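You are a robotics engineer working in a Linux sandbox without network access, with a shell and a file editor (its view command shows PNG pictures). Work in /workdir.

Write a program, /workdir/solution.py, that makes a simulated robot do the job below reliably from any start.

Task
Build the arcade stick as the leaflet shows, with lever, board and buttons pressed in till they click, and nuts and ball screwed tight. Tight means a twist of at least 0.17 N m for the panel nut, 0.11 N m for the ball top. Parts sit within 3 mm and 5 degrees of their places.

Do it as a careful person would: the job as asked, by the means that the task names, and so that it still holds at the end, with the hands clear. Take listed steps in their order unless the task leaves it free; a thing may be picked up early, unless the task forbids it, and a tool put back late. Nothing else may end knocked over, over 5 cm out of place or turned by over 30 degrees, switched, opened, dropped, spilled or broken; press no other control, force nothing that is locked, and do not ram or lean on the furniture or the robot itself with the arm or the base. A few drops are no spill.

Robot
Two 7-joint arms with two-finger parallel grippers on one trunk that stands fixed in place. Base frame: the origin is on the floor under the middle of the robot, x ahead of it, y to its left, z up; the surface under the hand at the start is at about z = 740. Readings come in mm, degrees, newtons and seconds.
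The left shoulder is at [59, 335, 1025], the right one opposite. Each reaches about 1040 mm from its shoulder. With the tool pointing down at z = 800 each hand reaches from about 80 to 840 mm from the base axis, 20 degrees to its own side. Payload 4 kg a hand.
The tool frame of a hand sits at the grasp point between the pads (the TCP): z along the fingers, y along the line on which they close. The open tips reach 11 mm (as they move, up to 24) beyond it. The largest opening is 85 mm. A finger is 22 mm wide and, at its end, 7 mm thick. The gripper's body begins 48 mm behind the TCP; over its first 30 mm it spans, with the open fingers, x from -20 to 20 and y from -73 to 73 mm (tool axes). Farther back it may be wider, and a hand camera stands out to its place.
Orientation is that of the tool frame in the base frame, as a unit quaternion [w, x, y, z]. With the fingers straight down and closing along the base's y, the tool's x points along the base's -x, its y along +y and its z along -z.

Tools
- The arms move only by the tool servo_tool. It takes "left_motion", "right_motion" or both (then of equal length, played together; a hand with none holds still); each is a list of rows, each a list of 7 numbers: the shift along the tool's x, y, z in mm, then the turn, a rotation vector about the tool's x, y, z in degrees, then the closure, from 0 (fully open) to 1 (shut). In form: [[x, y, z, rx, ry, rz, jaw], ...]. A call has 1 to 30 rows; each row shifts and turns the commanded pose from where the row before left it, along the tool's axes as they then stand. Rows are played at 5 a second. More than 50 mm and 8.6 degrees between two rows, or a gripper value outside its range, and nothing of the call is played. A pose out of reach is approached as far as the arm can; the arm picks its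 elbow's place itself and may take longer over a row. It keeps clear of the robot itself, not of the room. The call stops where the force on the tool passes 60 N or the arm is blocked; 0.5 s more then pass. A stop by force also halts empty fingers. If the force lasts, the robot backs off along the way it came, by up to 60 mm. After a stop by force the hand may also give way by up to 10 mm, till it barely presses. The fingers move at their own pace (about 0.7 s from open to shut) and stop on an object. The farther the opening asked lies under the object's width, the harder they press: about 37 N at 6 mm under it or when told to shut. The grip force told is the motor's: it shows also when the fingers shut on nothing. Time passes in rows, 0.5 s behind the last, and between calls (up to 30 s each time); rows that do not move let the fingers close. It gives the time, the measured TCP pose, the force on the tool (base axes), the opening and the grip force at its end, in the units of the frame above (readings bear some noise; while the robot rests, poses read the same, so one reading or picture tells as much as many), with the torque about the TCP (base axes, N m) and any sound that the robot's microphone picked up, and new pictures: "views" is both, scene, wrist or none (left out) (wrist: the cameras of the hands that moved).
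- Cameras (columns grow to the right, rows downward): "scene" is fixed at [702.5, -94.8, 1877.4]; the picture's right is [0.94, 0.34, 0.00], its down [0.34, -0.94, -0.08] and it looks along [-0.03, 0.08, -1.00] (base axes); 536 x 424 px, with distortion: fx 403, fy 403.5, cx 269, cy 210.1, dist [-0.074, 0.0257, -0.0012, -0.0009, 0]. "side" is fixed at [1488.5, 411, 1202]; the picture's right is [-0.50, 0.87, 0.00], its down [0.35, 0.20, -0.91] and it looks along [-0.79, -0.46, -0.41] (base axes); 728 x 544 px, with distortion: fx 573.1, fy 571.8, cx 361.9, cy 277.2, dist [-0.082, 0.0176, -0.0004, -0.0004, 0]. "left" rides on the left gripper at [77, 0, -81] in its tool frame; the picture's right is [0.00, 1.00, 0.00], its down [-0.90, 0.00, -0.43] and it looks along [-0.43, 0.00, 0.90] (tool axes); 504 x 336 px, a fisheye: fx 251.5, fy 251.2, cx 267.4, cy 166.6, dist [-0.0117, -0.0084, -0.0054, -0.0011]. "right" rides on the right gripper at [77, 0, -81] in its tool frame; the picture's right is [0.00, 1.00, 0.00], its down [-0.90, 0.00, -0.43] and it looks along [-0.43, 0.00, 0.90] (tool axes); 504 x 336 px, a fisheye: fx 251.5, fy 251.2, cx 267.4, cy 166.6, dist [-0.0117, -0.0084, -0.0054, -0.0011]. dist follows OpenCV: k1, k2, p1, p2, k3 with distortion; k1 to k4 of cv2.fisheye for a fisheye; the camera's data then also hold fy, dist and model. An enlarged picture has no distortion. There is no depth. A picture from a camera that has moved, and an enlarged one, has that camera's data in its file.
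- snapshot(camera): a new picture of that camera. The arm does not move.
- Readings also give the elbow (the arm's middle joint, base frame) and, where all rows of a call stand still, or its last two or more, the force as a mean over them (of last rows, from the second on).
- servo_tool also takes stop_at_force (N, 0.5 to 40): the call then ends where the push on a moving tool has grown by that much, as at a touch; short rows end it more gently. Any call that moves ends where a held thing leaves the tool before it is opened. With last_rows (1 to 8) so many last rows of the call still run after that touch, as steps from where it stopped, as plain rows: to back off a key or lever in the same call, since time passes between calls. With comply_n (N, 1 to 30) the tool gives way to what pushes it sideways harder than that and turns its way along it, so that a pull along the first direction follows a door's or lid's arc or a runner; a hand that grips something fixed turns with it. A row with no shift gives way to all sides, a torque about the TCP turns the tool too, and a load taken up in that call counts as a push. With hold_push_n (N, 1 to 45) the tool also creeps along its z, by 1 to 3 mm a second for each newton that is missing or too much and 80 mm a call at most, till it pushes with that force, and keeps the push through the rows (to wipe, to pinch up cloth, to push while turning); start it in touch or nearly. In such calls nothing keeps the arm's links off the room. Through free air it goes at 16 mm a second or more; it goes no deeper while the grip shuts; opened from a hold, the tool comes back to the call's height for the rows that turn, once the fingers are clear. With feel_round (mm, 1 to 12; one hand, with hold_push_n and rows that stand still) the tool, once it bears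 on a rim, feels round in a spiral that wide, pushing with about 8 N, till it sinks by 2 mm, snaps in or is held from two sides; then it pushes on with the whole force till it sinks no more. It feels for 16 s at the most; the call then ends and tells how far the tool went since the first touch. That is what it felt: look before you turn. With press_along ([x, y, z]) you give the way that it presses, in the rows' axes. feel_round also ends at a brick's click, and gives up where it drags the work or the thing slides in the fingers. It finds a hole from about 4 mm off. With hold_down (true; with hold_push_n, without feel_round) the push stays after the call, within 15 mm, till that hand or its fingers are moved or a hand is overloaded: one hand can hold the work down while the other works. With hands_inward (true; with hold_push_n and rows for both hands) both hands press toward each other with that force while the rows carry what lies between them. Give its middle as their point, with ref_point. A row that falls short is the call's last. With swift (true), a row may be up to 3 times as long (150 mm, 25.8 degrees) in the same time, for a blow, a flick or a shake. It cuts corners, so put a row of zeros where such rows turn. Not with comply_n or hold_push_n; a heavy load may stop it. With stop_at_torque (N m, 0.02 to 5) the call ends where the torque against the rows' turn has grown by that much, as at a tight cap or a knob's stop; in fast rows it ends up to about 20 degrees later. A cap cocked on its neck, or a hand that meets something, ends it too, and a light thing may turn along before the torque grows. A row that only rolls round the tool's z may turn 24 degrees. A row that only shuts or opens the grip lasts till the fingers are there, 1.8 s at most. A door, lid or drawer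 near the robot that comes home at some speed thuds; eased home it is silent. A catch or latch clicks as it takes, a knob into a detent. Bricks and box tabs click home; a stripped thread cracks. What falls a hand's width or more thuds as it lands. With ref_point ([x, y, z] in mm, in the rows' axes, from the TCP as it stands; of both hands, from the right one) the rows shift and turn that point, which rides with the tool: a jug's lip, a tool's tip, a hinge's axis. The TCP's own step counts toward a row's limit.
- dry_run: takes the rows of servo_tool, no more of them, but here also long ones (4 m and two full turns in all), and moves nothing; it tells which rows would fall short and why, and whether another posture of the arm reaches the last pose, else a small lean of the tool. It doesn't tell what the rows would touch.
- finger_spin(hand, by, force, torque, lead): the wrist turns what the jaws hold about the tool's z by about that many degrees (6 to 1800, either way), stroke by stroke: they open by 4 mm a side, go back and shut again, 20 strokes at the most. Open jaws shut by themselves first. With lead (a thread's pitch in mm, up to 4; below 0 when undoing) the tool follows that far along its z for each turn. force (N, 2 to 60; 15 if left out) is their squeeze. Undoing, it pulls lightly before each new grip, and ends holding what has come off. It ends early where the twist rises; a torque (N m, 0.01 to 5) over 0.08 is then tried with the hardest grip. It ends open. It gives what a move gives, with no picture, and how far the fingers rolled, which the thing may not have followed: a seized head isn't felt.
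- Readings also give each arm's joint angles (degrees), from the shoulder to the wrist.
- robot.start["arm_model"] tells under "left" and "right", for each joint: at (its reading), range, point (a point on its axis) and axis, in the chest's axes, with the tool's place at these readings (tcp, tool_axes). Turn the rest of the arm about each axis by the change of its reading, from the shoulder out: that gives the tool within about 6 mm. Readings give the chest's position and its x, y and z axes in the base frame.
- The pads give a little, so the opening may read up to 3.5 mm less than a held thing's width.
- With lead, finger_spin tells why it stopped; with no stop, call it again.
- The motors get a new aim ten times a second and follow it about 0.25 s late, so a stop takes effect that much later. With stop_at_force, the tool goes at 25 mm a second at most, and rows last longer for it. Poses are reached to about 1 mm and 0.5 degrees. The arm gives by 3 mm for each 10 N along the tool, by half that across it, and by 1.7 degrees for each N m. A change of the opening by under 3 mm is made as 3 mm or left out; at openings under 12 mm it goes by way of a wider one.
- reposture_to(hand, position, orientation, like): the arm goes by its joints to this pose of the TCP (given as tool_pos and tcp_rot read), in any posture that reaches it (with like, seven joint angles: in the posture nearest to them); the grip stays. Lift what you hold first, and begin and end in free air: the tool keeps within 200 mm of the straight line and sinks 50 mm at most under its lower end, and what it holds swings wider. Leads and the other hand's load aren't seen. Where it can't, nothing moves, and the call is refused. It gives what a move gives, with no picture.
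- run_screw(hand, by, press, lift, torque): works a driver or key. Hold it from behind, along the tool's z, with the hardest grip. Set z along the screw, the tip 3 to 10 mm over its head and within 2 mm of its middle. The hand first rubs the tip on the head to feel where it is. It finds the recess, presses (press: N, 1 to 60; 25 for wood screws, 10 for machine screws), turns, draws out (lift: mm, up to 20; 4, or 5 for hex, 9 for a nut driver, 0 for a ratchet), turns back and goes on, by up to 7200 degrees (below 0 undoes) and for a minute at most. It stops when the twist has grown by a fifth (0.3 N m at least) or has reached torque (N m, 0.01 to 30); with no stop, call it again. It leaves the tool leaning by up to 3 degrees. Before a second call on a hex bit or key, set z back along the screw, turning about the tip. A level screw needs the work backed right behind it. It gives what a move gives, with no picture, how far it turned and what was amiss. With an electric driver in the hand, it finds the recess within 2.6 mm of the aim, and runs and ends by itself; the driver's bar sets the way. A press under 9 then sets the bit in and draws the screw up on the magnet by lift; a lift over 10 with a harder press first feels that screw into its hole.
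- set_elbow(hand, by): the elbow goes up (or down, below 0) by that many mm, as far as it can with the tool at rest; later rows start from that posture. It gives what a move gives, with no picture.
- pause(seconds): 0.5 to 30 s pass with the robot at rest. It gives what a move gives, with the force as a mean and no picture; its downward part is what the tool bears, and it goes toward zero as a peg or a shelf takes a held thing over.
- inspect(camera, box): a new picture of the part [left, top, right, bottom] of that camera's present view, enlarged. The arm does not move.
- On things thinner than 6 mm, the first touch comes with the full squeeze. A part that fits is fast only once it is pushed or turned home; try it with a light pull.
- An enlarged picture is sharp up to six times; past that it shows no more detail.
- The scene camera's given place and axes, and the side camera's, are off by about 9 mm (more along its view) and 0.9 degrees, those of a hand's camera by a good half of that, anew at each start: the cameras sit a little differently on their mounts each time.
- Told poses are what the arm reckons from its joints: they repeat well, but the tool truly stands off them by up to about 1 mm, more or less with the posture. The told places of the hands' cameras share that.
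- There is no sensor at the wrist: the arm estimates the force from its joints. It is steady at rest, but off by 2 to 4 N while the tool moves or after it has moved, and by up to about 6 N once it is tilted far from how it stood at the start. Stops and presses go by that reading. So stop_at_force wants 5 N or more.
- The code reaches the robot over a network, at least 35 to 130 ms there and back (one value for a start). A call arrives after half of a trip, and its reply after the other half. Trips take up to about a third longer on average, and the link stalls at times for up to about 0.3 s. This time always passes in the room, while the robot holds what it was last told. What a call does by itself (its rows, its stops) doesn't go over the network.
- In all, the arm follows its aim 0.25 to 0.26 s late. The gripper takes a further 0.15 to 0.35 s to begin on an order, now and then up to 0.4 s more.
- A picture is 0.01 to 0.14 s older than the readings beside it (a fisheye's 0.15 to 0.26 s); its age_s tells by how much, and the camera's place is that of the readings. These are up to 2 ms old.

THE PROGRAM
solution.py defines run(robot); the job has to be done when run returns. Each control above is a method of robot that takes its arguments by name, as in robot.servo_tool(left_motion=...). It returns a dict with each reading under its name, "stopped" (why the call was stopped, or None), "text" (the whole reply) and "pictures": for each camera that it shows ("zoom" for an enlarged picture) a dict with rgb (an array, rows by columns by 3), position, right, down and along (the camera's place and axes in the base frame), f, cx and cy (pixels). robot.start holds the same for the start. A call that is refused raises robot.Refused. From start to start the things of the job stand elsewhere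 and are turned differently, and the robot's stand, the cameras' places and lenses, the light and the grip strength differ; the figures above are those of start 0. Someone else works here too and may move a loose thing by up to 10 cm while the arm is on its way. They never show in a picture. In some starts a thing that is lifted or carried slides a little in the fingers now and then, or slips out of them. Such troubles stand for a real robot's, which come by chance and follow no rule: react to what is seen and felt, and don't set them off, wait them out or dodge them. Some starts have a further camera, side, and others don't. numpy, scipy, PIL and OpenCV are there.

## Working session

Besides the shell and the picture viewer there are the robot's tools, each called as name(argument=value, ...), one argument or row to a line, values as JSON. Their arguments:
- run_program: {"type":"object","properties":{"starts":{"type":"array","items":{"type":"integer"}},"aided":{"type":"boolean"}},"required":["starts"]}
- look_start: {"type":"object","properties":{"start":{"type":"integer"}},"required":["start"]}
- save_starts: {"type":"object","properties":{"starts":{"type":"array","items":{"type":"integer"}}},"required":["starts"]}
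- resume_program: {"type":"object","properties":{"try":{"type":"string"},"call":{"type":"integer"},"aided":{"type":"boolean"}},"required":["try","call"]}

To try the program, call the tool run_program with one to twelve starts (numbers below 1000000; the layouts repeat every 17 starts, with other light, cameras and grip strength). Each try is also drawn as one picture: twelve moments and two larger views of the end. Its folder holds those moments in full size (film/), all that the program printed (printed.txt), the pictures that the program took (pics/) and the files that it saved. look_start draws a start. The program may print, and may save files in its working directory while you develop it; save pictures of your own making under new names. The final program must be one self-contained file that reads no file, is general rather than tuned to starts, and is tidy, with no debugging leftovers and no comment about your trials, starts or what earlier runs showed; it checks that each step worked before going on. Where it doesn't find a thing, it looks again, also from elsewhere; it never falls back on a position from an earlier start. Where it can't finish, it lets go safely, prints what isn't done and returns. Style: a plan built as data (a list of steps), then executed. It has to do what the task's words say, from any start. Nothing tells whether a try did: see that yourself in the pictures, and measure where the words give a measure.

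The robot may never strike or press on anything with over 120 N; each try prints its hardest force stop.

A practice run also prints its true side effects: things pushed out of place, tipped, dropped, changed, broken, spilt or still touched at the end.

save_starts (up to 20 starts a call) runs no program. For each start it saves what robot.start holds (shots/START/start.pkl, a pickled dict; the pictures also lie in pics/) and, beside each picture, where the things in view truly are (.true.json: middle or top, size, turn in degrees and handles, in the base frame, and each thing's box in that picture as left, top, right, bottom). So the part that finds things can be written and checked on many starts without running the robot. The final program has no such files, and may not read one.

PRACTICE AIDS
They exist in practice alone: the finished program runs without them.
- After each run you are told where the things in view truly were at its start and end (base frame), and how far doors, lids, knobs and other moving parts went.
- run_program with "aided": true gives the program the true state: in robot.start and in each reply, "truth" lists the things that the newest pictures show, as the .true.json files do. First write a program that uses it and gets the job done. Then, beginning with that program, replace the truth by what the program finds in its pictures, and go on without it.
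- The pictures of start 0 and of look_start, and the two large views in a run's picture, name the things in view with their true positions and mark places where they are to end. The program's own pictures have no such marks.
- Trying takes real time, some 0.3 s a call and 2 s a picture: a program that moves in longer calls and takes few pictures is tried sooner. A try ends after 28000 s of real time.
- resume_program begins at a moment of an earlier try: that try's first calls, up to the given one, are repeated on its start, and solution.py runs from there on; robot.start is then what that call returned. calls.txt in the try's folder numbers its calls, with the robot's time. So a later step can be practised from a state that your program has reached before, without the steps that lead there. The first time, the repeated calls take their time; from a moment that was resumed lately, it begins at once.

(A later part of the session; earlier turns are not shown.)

```bash
cd /workdir && cat src/i_carry.py src/k_plan.py
```

```text
# ---------------------------------------------------------------- taking things and putting them down

RETREAT = 35.0
LEANS = (0, 12, 24, 33, 42, 50, 57, 63, 68, -15, -28)


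def hole_holds(panel, grip):
    """Ways to dip a corner of each fingertip into two holes of the panel and pinch the web between them."""
    ways, depth = [], grip.bite
    for yaw, lean in itertools.product((180, 0), (32, 37, 42, 47, 52)):
        slope = math.tan(math.radians(lean))
        ahead = min(depth / slope, 22 * math.hypot(1, slope) - depth * slope)
        corner = grip.point - heading(yaw) * (ahead - depth * slope) / 2 - depth * Z
        T = panel.pose @ tool_pose(corner, yaw, lean) @ frame(p=(11, 0, -tip(26)))
        ways.append(Way([shifted(T, Z * up) for up in (100, 25, 0)], abs(grip.point[0]) / 12 + max(0, lean - 42), grip))
    return ways


def holds(thing, grip, leans):
    """Ways to take hold of a thing, as it lies, with a grip; that is their note."""
    if thing.kind is PANEL:
        return hole_holds(thing, grip)
    if grip.closing is not None:
        across = thing.pose[:3, :3] @ grip.closing
        step = 90 if thing.kind.period == 90 and thing.rest == "upright" else 180
        yaws = bearing(across) + 90 + np.arange(0, 360, step) if abs(across[2]) < 0.2 else []
    else:
        yaws = bearing(thing.pose[:3, 2]) + np.array([0, 180]) if thing.rest == "lying" else range(0, 360, 15)
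    ways, spheres = [], hand_spheres(grip.opening)
    for yaw, lean in itertools.product(yaws, leans):
        T = backed(tool_pose(apply(thing.pose, grip.point), yaw, lean), tip(grip.width) - grip.bite)
        short = max(0, TABLE + 3.4 - apply(T, [(x, 0, tip(grip.width)) for x in (-11, 11)])[:, 2].min())
        T = shifted(T, short * (Z + 0.7 * T[:3, 2] * (1, 1, 0)))
        cost = abs(lean) / 12 + 4 * sum(max(gap(T, failed)) < 20 for failed in thing.fumbled)
        ways.append(Way([shifted(backed(T, HOVER - 20), Z * 20), backed(T, 30), T], cost, grip))
    if not ways:
        return ways
    room = clearance(thing.bodies(), placed(np.array([way.poses for way in ways]), spheres), spheres[:, 3]).min(1)
    return [way for way, free in zip(ways, room > 1) if free]


def turnovers(thing, grip, rest):
    """Ways to take the thing with a grip so that it can be set down resting so."""
    ways, rough = [], grip.point not in [g.point for g in thing.kind.grips]
    for way in holds(thing, grip, LEANS):
        after = thing.kind.rests[rest] @ inverse(thing.pose) @ way.poses[-1]
        lean = math.degrees(math.atan2(after[2, 0], -after[2, 2]))
        if abs(after[2, 1]) < 0.2 and -36 < lean < 70:
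            ways.append(Way(way.poses, way.cost + abs(lean) / 12 + 4 * rough, grip))
    return ways


def landings(hold, targets, rise=HOVER, retreat=RETREAT):
    """Ways to bring a thing that is held so down onto each (pose, cost); each note is that pose."""
    back = inverse(hold)
    return [Way([shifted(T @ back, Z * rise), backed(T @ back, retreat), shifted(T @ back, Z * rise / 3), T @ back], cost, T)
            for T, cost in targets]


class Carrier(Bench):
    """Takes things, and moves them to where they can be taken better."""

    def take(self, way, thing):
        """Looks at the thing, takes it the given way and lifts it. Doesn't where it lies other than was planned."""
        hand, grip, planned = way.hand, way.note, thing.pose
        self.go(way)
        hand.open_to(85)
        self.locate(hand, thing)
        change = thing.pose @ inverse(planned)
        hover, near, goal = [change @ T for T in way.poses]
        if gap(goal, way.poses[-1])[0] > 10 or gap(thing.pose, planned)[1] > 10:
            return False
        hand.open_to(grip.opening)
        hand.move(near)
        thing.fumbled.append(goal)
        if hand.move(goal, 5, 1, stop_at_force=12)["stopped"]:
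            hand.move(hover)
            raise Trouble(f"the fingers met something at the {thing.name}")
        hand.open_to(0)
        trace("took", thing.name, hand.width, grip.width)
        if not 0.45 * grip.width < hand.width < grip.width + 3:
            hand.open_to(grip.opening)
            hand.move(hover)
            raise Trouble(f"the fingers missed the {thing.name}")
        hold = inverse(hand.pose) @ thing.pose
        hand.source, thing.astray = way.posture, True
        hand.load, hand.grip, hand.hold = thing, grip, shifted(hold, -Y * apply(hold, grip.point)[1])
        hand.move(shifted(hand.aim, Z * max(HOVER, hover[2, 3] - goal[2, 3])), 12)
        thing.fumbled.pop()
        return True

    def put(self, way):
        """Sets the load down the given way and leaves it."""
        hand, thing = way.hand, way.hand.load
        self.go(way)
        self.check_load(hand)
        goal = way.note @ inverse(hand.hold)
        hand.move(shifted(goal, Z * 15))
        hand.move(shifted(goal, -Z * 8), 3, 1, stop_at_force=7)
        hand.release(hand.grip.opening)
        thing.pose = thing.measured = way.note
        thing.astray = False
        thing.visited.append(thing.middle)
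        hand.move(backed(hand.aim, RETREAT), 10)
        hand.move(shifted(hand.aim, Z * 45))

    def put_back(self, hand):
        """Sets the load down where it was taken from, or else anywhere on the table."""
        thing = hand.load
        self.check_load(hand)
        places = [(thing.pose, 0)]
        if thing.kind is not PANEL:
            places += [(T, cost + 20) for T, cost in self.targets(thing, thing.rest, [hand], ())]
        way = self.best_way([hand], landings(hand.hold, places), hand.grip.opening)
        self.put(way or Way(landings(hand.hold, places)[0].poses, 0, thing.pose, hand, hand.source))

    def clear_hands(self):
        """Lifts the hands off whatever they were at, and empties them."""
        for hand in self.hands:
            if not hand.parked:
                hand.opening = hand.opening if hand.load else max(hand.opening, hand.width)
                hand.move(shifted(hand.aim, Z * np.clip(TABLE + 190 - hand.pose[2, 3], 0, HOVER)), 10)
                if hand.load:
                    self.put_back(hand)

    def free_places(self, thing, model, hands, reserved):
        """Places with room for the thing, lying as its model does, handy for these hands: (shift and turn, cost) pairs."""
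        home = [] if self.leaflet_home is None else self.leaflet.bodies(self.leaflet_home)
        bodies = [*self.bodies(thing), *home, *reserved]

        def room(P):
            return np.minimum(clearance(bodies, (P + Z * 10)[..., None, :], 45.0) + 45, self.inset(P) + 10)

        foot = cv2.convexHull(np.float32(apply(model.pose, model.solid.cloud)[:, :2]))[:, 0]
        foot = np.c_[foot, np.zeros(len(foot))]
        grid = np.array([(x, y, TABLE) for x in range(250, 800, 15) for y in range(-450, 520, 15)], float)
        spare = room(grid) - np.ptp(foot, axis=0)[:2].min() / 2
        far = {hand: np.linalg.norm((grid - hand.arm.shoulder)[:, :2], axis=1) for hand in self.hands}
        handy = np.min([np.where(np.abs(far[hand] - 500) < 200, np.abs(far[hand] - 520) / 80, np.inf) for hand in hands], 0)
        awkward = handy + np.maximum(np.maximum(*far.values()) - 650, 0) / 60
        for spot in thing.visited:
            awkward += 6 * (np.linalg.norm((grid - spot)[:, :2], axis=1) < 50)
        cost, places = np.where(spare > 10, awkward + 120 / np.maximum(spare, 1), np.inf), []
        for _ in range(18):
            i = cost.argmin()
            if np.isfinite(cost[i]):
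                turns = np.array([flat(*grid[i], yaw) for yaw in range(0, 360, 30)])
                places += [(shifted(P, -Z * TABLE), awkward[i] + 120 / free)
                           for P, free in zip(turns, room(placed(turns, foot)).min(1)) if free > 10]
                cost[np.linalg.norm(grid - grid[i], axis=1) < 50] = np.inf
        return places

    def targets(self, thing, rest, hands, reserved):
        """Where to set the thing down resting so, as (pose, cost) pairs; lying, only where it can be stood up next."""
        model = Thing(thing.name, thing.kind, pose=resting(thing.kind, rest, (0, 0, TABLE), 360)[0])
        places = self.free_places(thing, model, hands, reserved)
        if rest == "upright":
            return [(P @ model.pose, cost) for P, cost in places]
        grip, costs = thing.kind.grips[0], {}
        onward = turnovers(model, grip, "upright")
        ways = [Way([P @ T for T in way.poses], cost + way.cost, i) for i, (P, cost) in enumerate(places) for way in onward]
        for hand in self.hands:
            for way in itertools.islice(hand.feasible(ways, self.bodies(thing), grip.opening), 150):
                costs[way.note] = min(costs.get(way.note, np.inf), way.cost + 2 * (hand not in hands))
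        return [(places[i][0] @ model.pose, cost) for i, cost in costs.items()]

    def plan_move(self, thing, rest, hands, reserved, but):
        """The best pair of ways to take the thing and set it down resting so, or None."""
        pairs, targets = [], None
        for grip in thing.kind.grips + (thing.kind.pinches if rest == thing.rest else []):
            ways = turnovers(thing, grip, rest)
            for hand in self.hands:
                for way in itertools.islice(hand.feasible(ways, self.bodies(thing, *but), grip.opening), 3):
                    targets = self.targets(thing, rest, hands, reserved) if targets is None else targets
                    hold = inverse(way.poses[-1]) @ thing.pose
                    down = self.best_way([hand], landings(hold, targets), grip.opening, [thing])
                    if down:
                        pairs.append((way.cost + down.cost, way, down))
                        break
        return min(pairs, key=lambda pair: pair[0])[1:] if pairs else None

    def plan_stage(self, thing, hands, reserved=(), but=()):
        """Ways to move the thing a step towards standing upright within easy reach of one of these hands, or None."""
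        rests = ["lying"] if thing.rest == "inverted" else dict.fromkeys(["upright", thing.rest])
        return next(filter(None, (self.plan_move(thing, rest, hands, reserved, but) for rest in rests)), None)

    def stage(self, thing, hands, reserved=()):
        """Moves the thing so; where no arm gets at it, moves something out of the way instead."""
        near = [other for other in self.loose() if other is not thing and other.pose is not None
                and other.solid.radius < 70 and np.linalg.norm(other.middle - thing.middle) < 170]
        near.sort(key=lambda other: np.linalg.norm(other.middle - thing.middle))
        plan = self.plan_stage(thing, hands, reserved)
        if plan:
            return self.shift(thing, *plan)
        if self.plan_stage(thing, hands, reserved, near):
            needed = list(near)
            for other in reversed(near):
                if self.plan_stage(thing, hands, reserved, [t for t in needed if t is not other]):
                    needed.remove(other)
            for other in needed:
                plan = self.plan_stage(other, self.hands, [*reserved, (Solid(sphere=150), frame(p=thing.middle))])
                if plan:
                    return self.shift(other, *plan)
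        self.shift_easel(thing, lambda: self.plan_stage(thing, hands, reserved, near))

    def shift(self, thing, way, down):
        trace("stage", thing.name, way.hand.name, way.note[2], way.poses[-1][:3, 2], down.poses[-1][:3, 2], down.note[:3, 3])
        if self.take(way, thing):
            self.put(self.best_way([way.hand], landings(way.hand.hold, [(down.note, 0)]), way.note.opening) or down)

    # things that are slid, not lifted

    def plan_slide(self, thing, goal, pinches, but=()):
        """The best way to pinch a thing at one of these tool poses in its own frame and slide it to the goal."""
        path = [between(thing.pose, goal, s) for s in np.linspace(0, 1, 5)]
        ways = []
        for P, cost in pinches:
            held = [T @ P for T in path]
            ways.append(Way([backed(held[0], HOVER), *held, backed(held[-1], HOVER)], cost, goal))
        return self.best_way(self.hands, ways, 40, [thing, *but])

    def slide(self, way, thing):
        hand, pinch = way.hand, inverse(thing.pose) @ way.poses[1]
        self.go(way)
        if thing is self.case:
            hand.open_to(85)
            self.locate(hand, thing)
        hand.open_to(40)
        hand.move(backed(thing.pose @ pinch, 45))
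        if hand.move(thing.pose @ pinch, 5, 1, stop_at_force=10)["stopped"]:
            hand.move(backed(hand.aim, HOVER))
            raise Trouble(f"the fingers met something at the {thing.name}")
        hand.open_to(0)
        trace("pinched", thing.name, hand.width, hand.force)
        if 1 < hand.width < 7:
            shift, turn = gap(thing.pose, way.note)
            path = [between(thing.pose, way.note, s) for s in np.linspace(0, 1, 2 + int(shift / 5 + turn / 2))]
            hand.play([shifted(T @ pinch, Z) for T in path], 1, stop_at_force=30)
            T = hand.pose @ inverse(pinch)
            thing.pose = flat(*T[:2, 3], TABLE, bearing(T[:3, 0])) @ thing.kind.rests["upright"]
        hand.open_to(40)
        hand.move(backed(hand.aim, HOVER), 10)
        if gap(thing.pose, way.note)[0] > 22:
            raise Trouble(f"the {thing.name} did not slide")
        if thing is self.case:
            hand.open_to(85)
            self.locate(hand, thing, 20, (thing.pose @ pinch)[:3, 3])

    def shift_easel(self, thing, helps):
        """Slides the leaflet's easel a little away, by as much as helps to get at the thing."""
        now = self.leaflet.pose
        home = now if self.leaflet_home is None else self.leaflet_home
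        for turn in (0, -15):
            self.leaflet.pose = goal = turned(shifted(home, -Y * 50), Z * turn, home[:3, 3] - Y * 130)
            worth = (gap(goal, now)[0] > 12 or gap(goal, now)[1] > 5) and helps()
            self.leaflet.pose = now
            way = worth and self.plan_slide(self.leaflet, goal, EASEL_PINCHES)
            if way:
                self.leaflet_home = home
                return self.slide(way, self.leaflet)
        thing.doubt()
        raise Trouble(f"no arm can get at the {thing.name}")

    def restore_easel(self):
        if self.leaflet_home is not None:
            way = self.plan_slide(self.leaflet, self.leaflet_home, EASEL_PINCHES)
            if not way:
                raise Trouble("no arm gets at the leaflet")
            self.slide(way, self.leaflet)


def edge_pinch(point, across, down, lean, depth):
    """The tool pose that pinches an edge at a point, the tips depth past it, leaning in the wall's plane."""
    R = np.column_stack([np.cross(across, down), across, down]) @ rot(Y * lean)
    return backed(frame(R, point), tip(4) - depth)


EASEL_PINCHES = [(edge_pinch((x, -1.5, 305), side * Y, -Z, lean, 24), abs(x) / 12 + abs(lean) / 20)
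                 for x in (-70, -40, -10) for side in (1, -1) for lean in (-35, -18, 0, 18, 35)]
CASE_PINCHES = [(edge_pinch((x, y, RIM), side * across, -Z, lean, 21), math.hypot(x, y) / 30 + abs(lean) / 10)
                for x, y, across in [(x, y, Y) for x in (-50, 0, 50) for y in (-83.5, 83.5)] + [(-128.5, 0, X), (128.5, 0, X)]
                for side in (1, -1) for lean in (-20, 0, 20)]


# ---------------------------------------------------------------- the plan

Step = collections.namedtuple("Step", "what action arguments")


def fit_at(part, place, height, entry, home):
    return Fit(part, flat(*place, height, 0), entry, home)


# The leaflet's steps: how, which part goes where in the case, and the figures that the action needs.
FITTINGS = [
    (Builder.click, fit_at("lever", LEVER_AT, FLOOR, 8, 3.5), 32.5, 30),
    (Builder.click, fit_at("board", BOARD_AT, 13.5, 6, 2), 13, 18),
    (Builder.close_case, fit_at("panel", (0, 0), RIM, 46, 0)),
    *[(Builder.screw, fit_at("nut", stud, DECK, 12, 6), 0.17) for stud in STUDS],
    *[(Builder.click, fit_at(colour + " button", hole, DECK - SHANK, 26, 13), 34, 0)
      for colour, holes in BUTTON_HOLES.items() for hole in holes],
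    *[(Builder.click, fit_at("small button", hole, DECK - SHANK, 26, 13), 34, 0) for hole in SMALL_HOLES],
    (Builder.slip_on, fit_at("sleeve", LEVER_AT, 43.5, 53, 0)),
    (Builder.slip_on, fit_at("dust cover", LEVER_AT, DECK, 42, 0)),
    (Builder.crown, fit_at("ball", LEVER_AT, 100.9, 10.5, 6.6), 0.11),
]
PLAN = [
    Step("find the parts", Builder.get_bearings, []),
    Step("set the case out", Builder.set_out, [[fit for _, fit, *_ in FITTINGS]]),
    *[Step(f"fit the {fit.part}", action, [fit, *figures]) for action, fit, *figures in FITTINGS],
    Step("put the leaflet back", Builder.restore_easel, []),
]


def run(robot):
    builder, left = Builder(robot), list(PLAN)
    try:
        while left:
            builder.attempt(left[0])
            left.pop(0)
            check(builder, f"s{len(PLAN) - len(left)}")
    except Defeat as defeat:
        undone = collections.Counter(step.what for step in left)
        print(f"Stopped at '{left[0].what}': {defeat}.")
        print("Not done:", ", ".join(what + f" ({count} of them)" * (count > 1) for what, count in undone.items()))
    else:
        print("All steps are done.")
    builder.withdraw()
```

```bash
cd /workdir && cat src/j_build.py
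```

```text
# ---------------------------------------------------------------- building

# entry: the height over its seat at which a part meets its place. home: the height down to which the fingers take it.
Fit = collections.namedtuple("Fit", "part seat entry home")
TRIES = 8
SWEEP = 135


class Builder(Carrier):
    """Carries out the steps of the plan."""

    # setting the case out

    def case_places(self, fits):
        """Yields places for the case from which all fits are within reach, the best first: (pose, what is in the way)."""
        case, now = self.case, self.case.pose
        others = [t for t in self.loose() if t is not case and t.pose is not None]
        moves = np.array(list(itertools.product(range(-260, 1, 20), range(-100, 301, 20), range(-105, 106, 15))), float)
        goals = np.array([shifted(turned(now, Z * turn, now[:3, 3]), (dx, dy, 0)) for dx, dy, turn in moves])
        cost = np.hypot(*moves[:, :2].T) / 50 + np.abs(moves[:, 2]) / 15 + 4 * moves.any(1)
        shoulders = np.array([hand.arm.shoulder[:2] for hand in self.hands])[:, None]
        for fit in fits:
            far = np.linalg.norm((goals @ fit.seat)[:, :2, 3] - shoulders, axis=2)
            part = next((t for t in others if t.name == fit.part and t.kind is not PANEL), None)
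            if part:
                relay = np.linalg.norm(part.middle[:2] - shoulders, axis=2) > 700
                strain = np.maximum(far - 630, 0) / 30 + np.maximum(380 - far, 0) / 20
                cost += (np.where(far < 690, strain, np.inf) + 2 * relay).min(0)
        panel = self.panel
        takes = [way for hand in self.hands for grip in PANEL.grips for way in itertools.islice(
            hand.feasible(holds(panel, grip, [0]), self.bodies(*others), grip.opening), 2)]
        if takes:
            lifted = [flat(0, 0, RIM + 95, 0) @ inverse(panel.pose) @ way.poses[-1] for way in takes]
            spans = np.array([way.hand.arm.span(goals @ T) for way, T in zip(takes, lifted)])
            cost += np.where((spans > 330) & (spans < 700), np.maximum(spans - 640, 0) / 15, np.inf).min(0)
        corners = np.array([(x, y, 0) for x in (-130, 130) for y in (-85, 85)])
        options = []
        for i in np.argsort(cost)[:min(900, np.isfinite(cost).sum())]:
            if self.inset(apply(goals[i], corners)).min() > -10:
                path = [between(now, goals[i], s) for s in np.linspace(0, 1, 8)[1:]]
                swept = self.swept(path, others) if moves[i].any() else []
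                if all(t.solid.radius < 70 for t in swept):
                    options.append((cost[i] + sum(2 if t.rest == "lying" else 5 for t in swept), i, swept))
        for _, i, swept in sorted(options, key=lambda option: option[0]):
            yield goals[i], swept

    def swept(self, path, things):
        """The things that the case comes too near on a path."""
        backs, out = np.array([inverse(T) for T in [self.case.pose] + path]), []
        for thing in things:
            P = np.vstack([apply(T, solid.cloud[::3]) for solid, T in thing.bodies()])
            room = np.linalg.norm(np.maximum(np.abs(placed(backs, P)[..., :2]) - (130, 85), 0), axis=2).min(1)
            if room[1:].min() < min(15, room[0] - 1) or room[-1] < (35 if thing.solid.radius < 70 else 15):
                out.append(thing)
        return out

    def choose_place(self, fits):
        """The best place for the case that the arms can slide it to and work at: (way or None, what is in the way)."""
        now = self.case.pose
        for goal, swept in itertools.islice(self.case_places(fits), 60):
            stays = max(gap(goal, now)) < 1
            way = None if stays else self.plan_slide(self.case, goal, CASE_PINCHES, swept)
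            self.case.pose = goal
            workable = (stays or way) and all(self.fitters(fit, swept) for fit in fits)
            self.case.pose = now
            if workable:
                return way, swept
        raise Trouble("there is no place for the case within the arms' reach")

    def set_out(self, fits):
        """Slides the case to where the hands reach all of it from above."""
        for _ in range(3):
            way, swept = self.choose_place(fits)
            trace("case", way and (way.hand.name, way.note[:2, 3] - self.case.pose[:2, 3], gap(way.note, self.case.pose)[1]), [t.name for t in swept])
            if way is None:
                return
            path = [between(self.case.pose, way.note, s) for s in np.linspace(0, 1, 8)[1:]]
            reserved = [(Solid(boxes=[box(155, 110, 0, RIM)]), T) for T in path]
            for _ in range(3 * len(swept)):
                blocking = self.swept(path, [t for t in swept if t.pose is not None])
                if blocking:
                    self.stage(blocking[0], self.hands, reserved)
            way = self.plan_slide(self.case, way.note, CASE_PINCHES)
            if way and not self.swept(path, swept):
                self.slide(way, self.case)
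                if all(self.fitters(fit) for fit in fits):
                    return
        raise Trouble("the case is not within the arms' reach")

    # fitting a part

    def part(self, fit):
        """The loose part for a fit: the one in hand, or else the handiest."""
        things = [t for t in self.things if t.name == fit.part and t.seat is None and t.pose is not None]
        if not things:
            raise Trouble(f"the {fit.part} is nowhere to be seen")
        return min(things, key=lambda t: (t in self.loose(), t.rest != "upright", np.linalg.norm(t.middle - self.case.middle)))

    def seating(self, hand, fit, kind, grip, hold, but=()):
        """The best way for a hand to bring a part that is held so down into its place, or None."""
        seats = [(self.case.pose @ fit.seat @ flat(0, 0, fit.home, yaw), 0) for yaw in range(0, 360, kind.period or 30)]
        ways = landings(hold, seats, max(60, fit.entry + 45 - fit.home), 0)
        for way in ways if kind is not PANEL else []:
            way.poses.insert(0, way.poses[0] @ frame(p=-X * kind.solid.radius))
        return self.best_way([hand], ways, grip.opening, but, 180 * (kind in (NUT, BALL)))

    def fitters(self, fit, but=()):
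        """The hands that could fit the part."""
        thing = next(t for t in self.things if t.name == fit.part)
        if thing.kind is PANEL:
            return [way.hand for way in [self.plan_take(thing, fit, self.hands, but)] if way]
        grip = thing.kind.grips[0]
        hold = inverse(backed(tool_pose(grip.point, 0), tip(grip.width) - grip.bite))
        return [hand for hand in self.hands if self.seating(hand, fit, thing.kind, grip, hold, but)]

    def plan_take(self, thing, fit, hands, but=()):
        """The best way to take the thing so that it can be fitted straight away, or None."""
        options = []
        for hand, grip in itertools.product(hands, thing.kind.grips[:None if thing.kind is PANEL else 1]):
            ways = hand.feasible(holds(thing, grip, [0]), self.bodies(thing, *but), grip.opening)
            for way in itertools.islice(ways if thing.rest == "upright" else [], 3):
                down = self.seating(hand, fit, thing.kind, grip, inverse(way.poses[-1]) @ thing.pose, [thing, *but])
                if down:
                    options.append(Way(way.poses, way.cost + down.cost + 2 * hand.parked, grip, hand, way.posture))
                    break
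        return cheapest(options)

    def fetch(self, fit):
        """Gets the part into a hand that can fit it. Gives that hand."""
        for _ in range(10):
            thing = self.part(fit)
            for hand in self.hands:
                if hand.load is thing:
                    return hand
            hands = self.fitters(fit, [thing])
            if not hands:
                raise Trouble(f"no arm reaches the place of the {fit.part}")
            way = self.plan_take(thing, fit, hands)
            if way:
                self.take(way, thing)
            else:
                self.stage(thing, hands)
        raise Trouble(f"no arm gets a good hold of the {fit.part}")

    def height(self, hand, fit):
        """How far the load is above its seat, at the fingers."""
        point = hand.grip.point
        return apply(hand.pose @ hand.hold, point)[2] - apply(self.case.pose @ fit.seat, point)[2]

    def bring_over(self, fit):
        """Fetches the part and lines it up over its place. Gives the hand and its pose with the part seated."""
        hand = self.fetch(fit)
        thing, self.last_seat = hand.load, fit.seat
        hand.sounds.clear()
        way = self.seating(hand, fit, thing.kind, hand.grip, hand.hold)
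        if not way:
            raise Trouble(f"the {fit.part} can't be fitted as it is held")
        seat = inverse(self.case.pose) @ shifted(way.note, -Z * fit.home)
        self.go(way)
        if thing.kind is not PANEL:
            self.locate_seat(hand, fit.seat[:3, 3] + Z * min(fit.entry, 10))
        taken = hand.hold
        if not self.check_load(hand) or gap(hand.hold, taken)[1] > 12:
            raise Trouble(f"the {fit.part} has shifted in the fingers")
        goal = self.case.pose @ seat @ inverse(hand.hold)
        hand.move(shifted(goal, Z * (fit.entry + 30)))
        hand.move(shifted(goal, Z * (fit.entry + 6)), 10)
        return hand, goal

    def insert(self, fit, tapping=False):
        """Fetches the part and feels it into its place, by sliding or by tapping. Gives the hand, which still holds it."""
        hand, goal = self.bring_over(fit)
        enough = fit.home + 2 if fit.home else 4.5
        for _ in range(6 if tapping else 4):
            hand.move(shifted(hand.aim, -Z * (self.height(hand, fit) - fit.home + 1)), 3, 1, stop_at_force=7)
            trace("down", self.height(hand, fit), hand.pose[:2, 3] - goal[:2, 3])
            if self.height(hand, fit) > enough:
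                if not tapping:
                    hand.play([], 10, hold_push_n=9, feel_round=4, press_along=(hand.aim[:3, :3].T @ -Z).tolist())
                elif not hand.tap_for_hole(shifted(goal, Z * (self.height(hand, fit) - 3)), 6):
                    break
                trace("felt", self.height(hand, fit), hand.pose[:2, 3] - goal[:2, 3])
            if self.height(hand, fit) <= enough:
                return hand
            goal = shifted(hand.pose, -Z * self.height(hand, fit))
        hand.move(shifted(hand.aim, Z * (fit.entry + 20)), 10)
        raise Trouble(f"the {fit.part} does not go into its place")

    def leave(self, hand, thing, fault=None):
        """Lifts the hand off a part; a fault of that part ends the work."""
        hand.move(shifted(hand.aim, Z * HOVER), 12)
        if fault:
            raise Defeat(f"the {thing.name} {fault}")

    def seen_above(self, hand, thing, fit):
        """Looks how far a small part stands above its seat; infinity where it isn't there."""
        seat = self.case.pose @ fit.seat
        shot = hand.look(apply(seat, thing.solid.middle), thing.solid.radius + 20)
        shot.blockers += self.case.bodies()
        score, T = best_fit(shot, thing.solid, [shifted(seat, Z * up) for up in np.arange(-2.5, 13, 2.5)], [1, 1, 3, 0, 0, 0])
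        trace("built", thing.name, score, T[:3, 3] - seat[:3, 3], hand.sounds, shot=shot, items=[(thing.solid, T)])
        return T[2, 3] - seat[2, 3] if score > CLEAR and np.linalg.norm((T - seat)[:2, 3]) < 4 else math.inf

    def built_in(self, thing, seat):
        """Makes the thing a part of the case at that seat; with None, a loose thing again."""
        thing.seat, thing.pose = seat, None
        self.case.solid = merged([(CASE.solid, np.eye(4))] + [(t.solid, t.seat) for t in self.things if t.seat is not None])

    def slip_on(self, fit):
        """Slips the part over the lever's shaft, and looks whether it has gone all the way down."""
        hand = self.insert(fit, tapping=True)
        thing = hand.load
        hand.release(hand.grip.opening)
        self.leave(hand, thing)
        hand.open_to(85)
        for _ in range(3):
            if self.seen_above(hand, thing, fit) < 6:
                return self.built_in(thing, fit.seat)
            hand.roll(-math.copysign(60, hand.joints[6]), self.bodies(thing))
            self.locate_seat(hand, fit.seat[:3, 3])
        raise Trouble(f"the {fit.part} does not sit in its place")

    def over_case(self):
        """Takes an empty hand to where its camera sees all of the case. Gives that hand."""
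        ways = [Way([tool_pose(self.case.middle + Z * 120 - 30 * heading(yaw), yaw)]) for yaw in range(0, 360, 30)]
        way = self.best_way([hand for hand in self.hands if not hand.parked], ways, 85) or self.best_way(self.hands, ways, 85)
        if not way:
            raise Trouble("no hand gets a view of the case")
        self.go(way)
        way.hand.open_to(85)
        return way.hand

    def close_case(self, fit):
        """Lays the panel over the shaft and the studs. Takes it off again where it then doesn't lie level."""
        panel = self.panel
        if panel.seat is None:
            self.locate(self.over_case(), self.case, 12)
            hand = self.insert(fit)
            self.panel_taken = hand, panel.pose, hand.source
            hand.release(hand.grip.opening)
            self.leave(hand, panel)
            self.built_in(panel, fit.seat)
        hand = self.over_case()
        shot, seat = hand.look(), self.case.pose @ fit.seat
        propped = [turned(seat, seat[:3, 0] * angle, apply(seat, -85 * Y)) for angle in (0, 2, 4, 6.5)]
        score, T = best_fit(shot, panel.solid, [T for _, T in search(shot, panel.solid, propped, 15)], [3, 3, 3, 2, 2, 2])
        heights = apply(T, panel.solid.cloud)[:, 2]
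        trace("laid", score, np.ptp(heights), shot=shot, items=[(panel.solid, T)])
        if score > CLEAR and np.ptp(heights) > DECK - RIM + 5:
            self.reopen_case(shifted(T, Z * (TABLE + RIM - heights.min())))
        elif self.locate(hand, self.case, 12)[0] > 0.6:
            return self.built_in(panel, fit.seat)
        raise Trouble("the panel does not lie true on the case")

    def reopen_case(self, pose):
        """Takes the panel, which lies so, with the hold that brought it; so it can go back to where it came from."""
        panel, (hand, home, source) = self.panel, self.panel_taken
        panel.pose = pose
        same = min(holds(panel, hand.grip, [0]), key=lambda way: gap(way.poses[-1] @ hand.hold, pose)[1])
        way = self.best_way([hand], [same], hand.grip.opening, [panel, self.case])
        if way and self.take(way, panel):
            self.built_in(panel, None)
            panel.pose, hand.source = home, source

    def click(self, fit, top, opening):
        """Puts the part in and presses on its top, with the fingers so far open, till it clicks."""
        hand = self.insert(fit)
        thing, above = hand.load, max(self.height(hand, fit), fit.home - 2)
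        if not hand.clicked:
            hand.move(shifted(hand.aim, Z * (above - self.height(hand, fit))), 3)
        hand.release(hand.grip.opening)
        for _ in range(3):
            if not hand.clicked:
                seated = backed(frame(hand.aim[:3, :3], apply(self.case.pose @ fit.seat, Z * top)), tip(opening))
                hand.move(shifted(seated, Z * (above + 6)), 10)
                hand.open_to(opening)
                hand.press(seated, above)
            self.leave(hand, thing)
            if hand.clicked:
                return self.built_in(thing, fit.seat)
            hand.open_to(85)
            self.locate(hand, self.case, 12)
            if self.seen_above(hand, thing, fit) == math.inf:
                raise Trouble(f"the {fit.part} has missed its place")
        raise Defeat(f"the {fit.part} does not click")

    def screw(self, fit, tight):
        """Sets the part on its thread and turns it down till it takes well over the twist that counts as tight."""
        hand = self.insert(fit)
        thing, above = hand.load, self.height(hand, fit)
        seated, turns, twist = shifted(hand.pose, -Z * above), 0.0, 0.0
        thing.pose, hand.load = hand.pose @ hand.hold, None
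        for _ in range(8):
            made, twist = hand.spin(1080, 2.5 * tight)
            turns += made
            if twist >= tight:
                break
            hand.open_to(hand.grip.opening)
            hand.move(frame(hand.aim[:3, :3], seated[:3, 3] + Z * max(0, above - turns * PITCH - 1)))
        hand.open_to(hand.grip.opening)
        self.leave(hand, thing, "does not screw tight" if twist < tight else "jams" if turns * PITCH < above - 3 else None)
        self.built_in(thing, fit.seat)

    def crown(self, fit, tight):
        """Lets the ball down onto the shaft, runs it down its thread between barely touching fingers, and tightens it.

        A firm grip on the turning ball would prise the lever out of its clips, so that is kept for the last few degrees.
        """
        hand, seated = self.bring_over(fit)
        thing, source, light, twist = hand.load, hand.load.pose, hand.grip.width - 1.1, 0.0
        if not hand.tap_for_hole(shifted(seated, Z * fit.home), fit.entry + 3 - fit.home):
            hand.move(shifted(seated, Z * (fit.entry + 30)))
            raise Trouble(f"the {fit.part} does not go onto the shaft")
        hand.release(hand.grip.opening)
        if self.seen_above(hand, thing, fit) > fit.entry:
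            raise Trouble(f"the {fit.part} has come off the shaft")
        heights = seated[2, 3] + np.maximum(4 - 0.7 * PITCH * np.arange(24), 0)
        for strokes, height in enumerate(heights):
            hand.wind_to(-SWEEP, height)
            if strokes:
                self.centre_on(hand, thing)
            hand.open_to(light)
            hand.wind_to(SWEEP, height)
            self.centre_on(hand, thing)
            if strokes >= 5 and not hand.popped:
                hand.open_to(light)
                twist = hand.spin(8 if strokes < 9 else 60, 2 * tight, force=3)[1]
                hand.open_to(hand.grip.opening)
                hand.play([], 6)
            if twist >= tight or hand.popped:
                break
        if hand.popped:
            self.uncrown(hand, thing, heights[5::-1])
            thing.pose = source
            raise Trouble("the lever has come out of its clips")
        down = self.seen_above(hand, thing, fit) < 3
        self.leave(hand, thing, "does not screw tight" if twist < tight else None if down else "jams")
        self.built_in(thing, fit.seat)

    def centre_on(self, hand, thing):
        """Opens the fingers and sets them evenly on both sides of the thing, as they stood when they carried it."""
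        hand.open_to(hand.grip.opening)
        shot = hand.look(apply(hand.pose @ hand.hold, thing.solid.middle), thing.solid.radius + 14)
        T, across = hand.pose @ hand.hold, hand.pose[:3, 1]
        seen = best_fit(shot, thing.solid, [T] + [T for _, T in search(shot, thing.solid, [T], 3)], [2, 2, 4, 0, 0, 0])[1]
        trace("centre", (seen - T)[:3, 3] @ across, (seen - T)[:3, 3], hand.sounds)
        hand.settle((hand.pose + seen - T)[:3, 3], across)

    def uncrown(self, hand, thing, heights):
        """Takes the ball off again: the lever clicks only when its own shaft is pressed."""
        for height in heights:
            hand.open_to(hand.grip.opening)
            hand.wind_to(SWEEP, height)
            hand.open_to(hand.grip.width - 5)
            hand.wind_to(-SWEEP, height)
        hand.open_to(0)
        hand.load = thing
        if hand.move(shifted(hand.aim, Z * 25), 2, 1, stop_at_force=9)["stopped"]:
            hand.release(hand.grip.opening)
            self.leave(hand, thing, "does not come off the loose lever")

    def press_home(self, thing):
        """Presses on the top of a clipped part: a button's plunger, or the end of the lever's shaft."""
        top = apply(thing.seat, Z * (thing.solid.cloud[:, 2].max() + 1 + tip(0)))
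        ways = [Way([tool_pose(apply(self.case.pose, top) + Z * up, yaw) for up in (HOVER, 0)]) for yaw in range(0, 360, 30)]
        way = self.best_way(self.hands, ways, 0)
        if not way:
            raise Trouble(f"no arm reaches the {thing.name}")
        hand = way.hand
        self.go(way)
        hand.open_to(85)
        self.locate_seat(hand, (*top[:2], DECK))
        hand.open_to(0)
        hand.sounds.clear()
        hand.press(frame(hand.aim[:3, :3], apply(self.case.pose, top)), 2)
        self.leave(hand, thing)

    def reclip(self):
        """Where a catch was heard to come loose, presses on the clipped parts, the nearest first, till it is home again."""
        clipped = [t for t in self.things if t.seat is not None and t.kind in (LEVER, BOARD, BUTTON, SMALL)]
        clipped.sort(key=lambda thing: gap(thing.seat, self.last_seat)[0])
        queue = 2 * [thing for thing in clipped if thing.kind is not BOARD]
        while sum(hand.catches for hand in self.hands) < len(clipped):
            if not queue:
                raise Defeat("a catch has come loose")
            self.press_home(queue.pop(0))

    # carrying on after trouble

    def attempt(self, step):
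        """Carries out a step; after trouble, empties the hands, looks afresh and tries again."""
        for tries in range(TRIES):
            try:
                if tries:
                    self.clear_hands()
                if tries and self.table is not None:
                    self.take_stock()
                self.reclip()
                return step.action(self, *step.arguments)
            except Defeat:
                raise
            except Exception as trouble:
                print(f"{step.what}: {trouble}")
                trace("TROUBLE", step.what, trouble, "" if isinstance(trouble, (Trouble, self.robot.Refused)) else __import__("traceback").format_exc())
        raise Defeat(f"it went wrong {TRIES} times")

    def withdraw(self):
        """Lets go of anything still held and takes the hands away from the work."""
        for action in (self.clear_hands, *[functools.partial(self.park, hand) for hand in self.hands]):
            try:
                action()
            except Exception as trouble:
                print(f"withdraw the hands: {trouble}")
```

```bash
cd /workdir && cat src/f_hand.py
```

```text
# ---------------------------------------------------------------- the hands

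SPAN = (262.0, 726.0)
STAND = 125.0
PUSH = 50.0


class Trouble(Exception):
    """A step didn't go as it should; it may after a fresh look."""


class Defeat(Exception):
    """Something went wrong that the hands can't mend."""


def tip(opening):
    """How far the fingertips reach beyond the TCP."""
    return math.sqrt(57 ** 2 - (opening / 2 - 5.5) ** 2) - 32.8


def hand_spheres(opening):
    """The gripper and its camera as spheres (x, y, z, r) in the tool frame."""
    h, t = opening / 2, tip(opening)
    half = [(x, h + 1, t - 1, 1) for x in (-10, 10)] + [(x, h + 6, t - 1, 1) for x in (-10, 10)]
    half += [(x, h + 3.5, t - z, 3.5) for x in (-7.5, 0, 7.5) for z in (3.5, 11, 19, 27, 34)]
    half += [(x, h + 9, t - z, 4) for x in (-4, 4) for z in (10, 19, 28)]
    half += [(x, h + y, t - 48, 11) for x in (-7, 7) for y in (7, 17)]
    half += [(x, 44 + opening / 5.3, -70, 13) for x in (-6, 6)]
    half += [(0, 22, -68, 20), (-41, 10, -84, 16), (52, 25, -131, 23)]
    rest = [(0, 0, -68, 20), (80, 0, -87, 25), (50, 0, -100, 22), (0, 0, -100, 41), (0, 0, -130, 43)]
    rest += [(0, 0, z, 48) for z in (-165, -205, -245, -280)]
    return np.array(half + [(x, -y, z, r) for x, y, z, r in half] + rest, float)


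def gripper(opening):
    """What the fingers hide from the hand's camera."""
    h, t = opening / 2, tip(opening)
    side = [((-11, h, t - 38), (11, h + 7.5, t)), ((-8, h, t - 38), (8, h + 13, t - 8)),
            ((-19.5, h - 2, t - 62), (19.5, h + 30, t - 38))]
    other = [((a[0], -b[1], a[2]), (b[0], -a[1], b[2])) for a, b in side]
    return Solid(boxes=side + other + [((-20, -60, -100), (20, 60, -48))])


def placed(poses, spheres):
    return np.einsum("...ij,nj->...ni", poses[..., :3, :3], spheres[:, :3]) + poses[..., None, :3, 3]


class Way:
    """Tool poses that follow each other, the first in free air; note says what they are for."""

    def __init__(self, poses, cost=0.0, note=None, hand=None, posture=None):
        self.poses, self.cost, self.note, self.hand, self.posture = poses, cost, note, hand, posture


def cheapest(ways):
    return min((way for way in ways if way), key=lambda way: way.cost, default=None)


class Hand:
    def __init__(self, robot, name, readings):
        self.robot, self.name, self.readings = robot, name, readings
        chest = frame(np.array(readings["chest axes"], float).T, readings["chest position"])
        self.arm = Kinematics(readings["arm_model"][name], chest)
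        x, y, _ = self.arm.shoulder
        self.trunk = [(Solid([(-20, 0, 35, TABLE, 1900), (x, -y, 80, TABLE, 1500)]), np.eye(4))]
        self.opening = min(85.0, self.width)
        self.load = self.hold = self.grip = self.source = None
        self.lens = readings["pictures"][name]
        self.mount = inverse(self.pose) @ Shot(self.lens).told
        self.fix = np.eye(4)
        self.aim, self.parked, self.sounds, self.catches = self.pose, False, [], 0

    # readings

    def read(self, key):
        return self.readings[f"{self.name}_{key}"]

    @property
    def pose(self):
        w, x, y, z = self.read("tcp_rot")
        return frame(Rotation.from_quat([x, y, z, w]).as_matrix(), self.read("tool_pos"))

    @property
    def joints(self):
        return np.array(self.read("joint angles"), float)

    @property
    def force(self):
        return np.array(self.read("ft_force"), float)

    @property
    def width(self):
        return float(self.read("width"))

    @property
    def clicked(self):
        """Whether the last catch that was heard went home and not loose."""
        return bool(self.sounds) and not self.popped

    @property
    def popped(self):
        return self.sounds[-1:] == ["pop"]

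    # what it can do

    def spheres(self):
        """The hand's spheres with points all over its load."""
        own = hand_spheres(min(85.0, self.width))
        if self.load is None:
            return own
        cloud = self.load.solid.cloud
        axes = [np.linspace(a, b, 2 + int((b - a) / 25)) for a, b in zip(cloud.min(0), cloud.max(0))]
        points = np.vstack([cloud[::1 + len(cloud) // 50], list(itertools.product(*axes))])
        points = points[self.load.solid.distance(points) < 1]
        return np.vstack([own, np.c_[apply(self.hold, points), np.zeros(len(points))]])

    def arm_room(self, points, bodies):
        s = np.linspace(0.1, 1, 10)[:, None]
        shoulder, elbow, wrist = (points[:, None, joint] for joint in (1, 3, 5))
        links = np.concatenate([shoulder + s * (elbow - shoulder), elbow + s * (wrist - elbow)], 1)
        radii = np.r_[[54] * 9, 64, [50] * 9, 58]
        return np.minimum(clearance(bodies + self.trunk, links, radii), (links[..., 2] - radii).min(1) - TABLE)

    def feasible(self, ways, bodies, opening, roll=0):
        """Yields the ways that the arm can follow clear of the bodies, about the cheapest first."""
        ways = [w for w in ways if all(SPAN[0] < s < SPAN[1] for s in self.arm.span(np.array(w.poses)))]
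        if not ways:
            return
        spheres, goals = hand_spheres(opening), np.array([w.poses for w in ways])
        spheres = np.vstack([spheres @ flat(0, 0, 0, a) for a in np.linspace(-roll, roll, 1 + 2 * math.ceil(roll / 30))])
        centres, radii = placed(goals, spheres), spheres[:, 3]
        free = ((centres[..., 2] - radii).min((1, 2)) > TABLE + 0.5) & ((centres[..., 0] - radii).min((1, 2)) > STAND)
        room = np.full(len(ways), -1.0)
        room[free] = clearance(bodies, centres[free], radii).min(1)
        stretch = np.maximum(self.arm.span(goals).max(1) - 670, 0)
        cost = np.array([w.cost for w in ways]) + 12 / (1 + np.maximum(room, 0)) + stretch / 20
        order = [i for i in np.argsort(cost, kind="stable") if room[i] > 0]
        for first in range(0, len(order), 16):
            batch = np.array(order[first:first + 16])
            index, Q = self.arm.postures(goals[batch, -1])
            index, extra = batch[index], np.zeros(len(Q))
            for k in reversed(range(goals.shape[1])):
                if not len(Q):
                    break
                Q, good = self.arm.solve(goals[index, k], Q)
                points, slack = self.arm.chain(Q)[1], self.arm.slack(Q)
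                room = self.arm_room(points, bodies)
                extra = np.maximum(extra, 20 / (3 + np.maximum(room, 0)) + 20 / np.maximum(slack, 1))
                good &= (room > 0) & (slack > 5) & (np.abs(Q[:, 6]) < max(45, 170 - roll))
                index, Q, extra = index[good], Q[good], extra[good]
            total = cost[index] + extra + np.abs(Q[:, 2]) / 60 + np.abs(Q - self.joints).max(1) / 90
            ranked = np.argsort(total)
            for i in ranked[np.sort(np.unique(index[ranked], return_index=True)[1])]:
                yield Way(ways[index[i]].poses, total[i], ways[index[i]].note, self, Q[i])

    def route(self, goal, bodies):
        """Postures that lead to the goal clear of the bodies: lifting the arm at the shoulder, or else by a detour."""
        spheres = self.spheres()

        def room(Q):
            T, points, _ = self.arm.chain(Q)
            centres, radii = placed(T, spheres), spheres[:, 3]
            return np.min([clearance(bodies + self.trunk, centres, radii), (centres[..., 2] - radii).min(1) - TABLE,
                           self.arm_room(points, bodies) + 10], 0)

        def clear(a, b, need):
            return self.arm.slack(b) > 3 and room(np.linspace(a, b, 2 + int(np.abs(b - a).max() / 2.5))).min() >= need

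        ends, lifts = room([self.joints, goal]).min() - 1.5, (0, 5, 10, 18, 30, 45, 60)
        pairs = sorted(itertools.product(lifts, lifts), key=lambda pair: sum(pair) + 4 * np.count_nonzero(pair))
        plain = [-np.outer(pair, np.eye(7)[1]) for pair in pairs]
        detours = np.random.default_rng(0).uniform(-1, 1, (300, 2, 7)) * (25, 25, 15, 25, 15, 25, 0) - 15 * np.eye(7)[1]
        detours = sorted(detours, key=np.linalg.norm)
        for need, (up, down) in itertools.product((min(15, ends), min(5, ends - 1)), plain + detours):
            stops = [self.joints, self.joints + up, goal + down, goal]
            if all(clear(stops[i], stops[i + 1], need) for i in (2, 0, 1)):
                return stops
        raise Trouble(f"the {self.name} arm finds no free way")

    # moving

    def call(self, control, **arguments):
        reply = getattr(self.robot, control)(**arguments)
        self.readings.update({key: value for key, value in reply.items() if key != "pictures"})
        for sound in re.findall("snap|click|pop", reply.get("heard") or ""):
            self.sounds.append(sound)
            self.catches += -1 if sound == "pop" else 1
        if self.load and "left the tool" in (reply["stopped"] or ""):
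            self.aim = self.pose
            self.play([], 4)
        if self.load and self.width < 2.5:
            thing, self.load, self.aim = self.load, None, self.pose
            thing.pose, thing.last = None, self.pose[:3, 3]
            raise Trouble(f"the {thing.name} has slipped out of the fingers")
        return reply

    def swing(self, posture, pose=None, halvings=2):
        """Goes straight by the joints to a posture; in two halves, where the robot finds no way."""
        T = self.arm.chain(posture)[0][0] if pose is None else pose
        x, y, z, w = Rotation.from_matrix(T[:3, :3]).as_quat().tolist()
        try:
            reply = self.call("reposture_to", hand=self.name, position=T[:3, 3].tolist(), orientation=[w, x, y, z],
                              like=posture.tolist())
        except self.robot.Refused:
            if not halvings:
                raise
            self.swing((self.joints + posture) / 2, None, halvings - 1)
            return self.swing(posture, pose, halvings - 1)
        self.aim = self.pose if reply["stopped"] else T
        if reply["stopped"]:
            raise Trouble(f"the {self.name} arm stopped on its way: {reply['stopped']}")

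    def travel(self, posture, pose, bodies):
        """Goes clear of the bodies to a posture, whose tool pose is given."""
        stops, self.parked = self.route(posture, bodies), False
        vias = []
        for a, b in zip(stops, stops[1:]):
            pieces = math.ceil((np.abs(b - a) / ([55] * 6 + [150])).max())
            vias += [a + (b - a) * (i + 1) / pieces for i in range(pieces)]
        for q in vias[:-1]:
            self.swing(q)
        self.swing(posture, pose)

    def play(self, poses, still=0, **options):
        """Goes through the poses, a row each, and stays for some rows more."""
        jaw = float(np.clip(1 - self.opening / 85, 0, 1))
        steps = [inverse(a) @ b for a, b in zip([self.aim] + poses, poses)]
        rows = [[*S[:3, 3].tolist(), *rotvec(S).tolist(), jaw] for S in steps] + [[0.0] * 6 + [jaw]] * still
        for first in range(0, len(rows), 30):
            reply = self.call("servo_tool", **{self.name + "_motion": rows[first:first + 30]}, **options)
            if reply["stopped"]:
                break
        self.aim = self.pose if reply["stopped"] or "hold_push_n" in options else ([self.aim] + poses)[-1]
        return reply

    def move(self, goal, pace=20.0, still=0, **options):
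        """A straight move of pace mm a row."""
        shift, turn = gap(self.aim, goal)
        return self.play(glide(self.aim, goal, max(1, math.ceil(max(shift, 3.5 * turn) / pace))), still, **options)

    def press(self, seated, above):
        """Comes down on a part that stands so far above its seat, and pushes ever harder till it clicks.

        The arm gives sideways under load; the aim is corrected for that, so that the push stays straight.
        """
        self.move(shifted(seated, Z * (above + 6)), 10, 2)
        rest = self.force
        self.move(shifted(seated, -Z * 2), 3, 1, stop_at_force=7)
        trace("touch", self.pose[:3, 3] - seated[:3, 3])
        for _ in range(14):
            felt, drift = self.force - rest, (self.pose - seated)[:3, 3]
            if self.clicked or felt[2] > PUSH - 2:
                break
            aside = np.clip(0.25 * felt - 0.5 * drift, -3, 3) * (1, 1, 0)
            if self.move(shifted(self.aim, aside - Z * np.clip(0.3 * (PUSH - felt[2]), 1.5, 5)), 2.5, 3)["stopped"]:
                break
        trace("pressed", self.force - rest, (self.pose - seated)[:3, 3], self.sounds)
        if not self.clicked:
            self.play([], 15, hold_push_n=45)
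            trace("leaned", self.force - rest, (self.pose - seated)[:3, 3], self.sounds)
            self.play([], 10, hold_push_n=1)
        self.move(shifted(seated, Z * 10), 5)

    def wind_to(self, angle, height):
        """Turns the upright hand, clockwise as seen from above, by its last joint alone; rows would swing the elbow too."""
        posture = np.r_[self.joints[:6], angle * self.arm.roll_sense]
        by = angle - self.joints[6] * self.arm.roll_sense
        self.swing(posture, tool_pose((*self.aim[:2, 3], height), bearing(self.aim[:3, 0]) - by))

    def settle(self, point, along):
        """Bobs the hand, whose joints stick a little, till it stands level with the point along a direction."""
        for _ in range(10):
            short = (point - self.pose[:3, 3]) @ along
            trace("settle", short)
            if abs(short) < 0.16:
                return
            goal = shifted(self.aim, 0.5 * short * along)
            self.play([shifted(goal, Z * 2), goal], 1)

    def tap_for_hole(self, sunk, rise):
        """Dips the load, from so far up, at one spot after another till it goes down to the sunk pose's height."""
        spots = [r * heading(a) for r in np.arange(0, 3, 0.25) for a in range(0, 360, 10)]
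        lag = np.zeros(3)
        for _ in range(40):
            low = shifted(sunk, spots[0] - lag)
            self.play([shifted(low, Z * rise * k) for k in (1, 1, 0.7, 0.35, 0)], 2)
            off = (self.pose - sunk)[:3, 3]
            trace("tap", spots[0], off, self.force)
            if off[2] < 1.3:
                return True
            lag = 0.5 * (lag + (self.pose - low)[:3, 3] * (1, 1, 0))
            spots = [spot for spot in spots if np.linalg.norm((spot - off)[:2]) > 0.55] or spots
            self.play([shifted(low, Z * rise)])
        return False

    def spin(self, by, torque, **options):
        """Screws on what is between the fingers. Gives the turns made, and the twist that it took in the end, if any."""
        reply = self.call("finger_spin", hand=self.name, by=by, lead=PITCH, torque=torque, **options)
        self.aim, self.opening, why = self.pose, self.width, reply["stopped"] or ""
        slipped = re.search(r"at about ([0-9.]+) N m", why)
        trace("spun", reply["fingers rolled"], why, self.sounds)
        return reply["fingers rolled"] / 360, float(slipped[1]) if slipped else torque if "torque asked" in why else 0.0

    def roll(self, by, bodies):
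        """Turns the last joint alone."""
        self.travel(self.joints + by * np.eye(7)[6], self.aim @ flat(0, 0, 0, by * self.arm.roll_sense), bodies)

    def open_to(self, opening):
        self.opening = float(np.clip(opening, 0, 85))
        return self.play([], 1)

    def release(self, opening):
        """Leaves the load where it is."""
        thing, self.load = self.load, None
        thing.pose, thing.last = self.pose @ self.hold, self.pose[:3, 3]
        self.open_to(opening)

    def look(self, P=None, half=60.0):
        """A picture from the hand's camera: the whole view, or what lies within half mm of P, enlarged."""
        self.play([], 1)
        if P is None:
            shot = Shot(self.call("snapshot", camera=self.name)["pictures"][self.name], self.fix)
        else:
            whole = Shot(self.lens)
            whole.pose = self.pose @ self.mount @ self.fix
            r = np.clip(half * whole.scale(P), 30, whole.size.min() / 2 - 1)
            uv = np.clip(whole.project(P), r, whole.size - r - 1)
            picture = self.call("inspect", camera=self.name, box=np.r_[uv - r, uv + r].round().astype(int).tolist())
            shot = Shot(picture["pictures"]["zoom"], self.fix)
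            shot = Shot(reduced(picture["pictures"]["zoom"], min(1.0, 3.0 / shot.scale(P))), self.fix)
        shot.blockers = [(gripper(self.width), self.pose)] + (self.load.bodies(self.pose @ self.hold) if self.load else [])
        return shot
```

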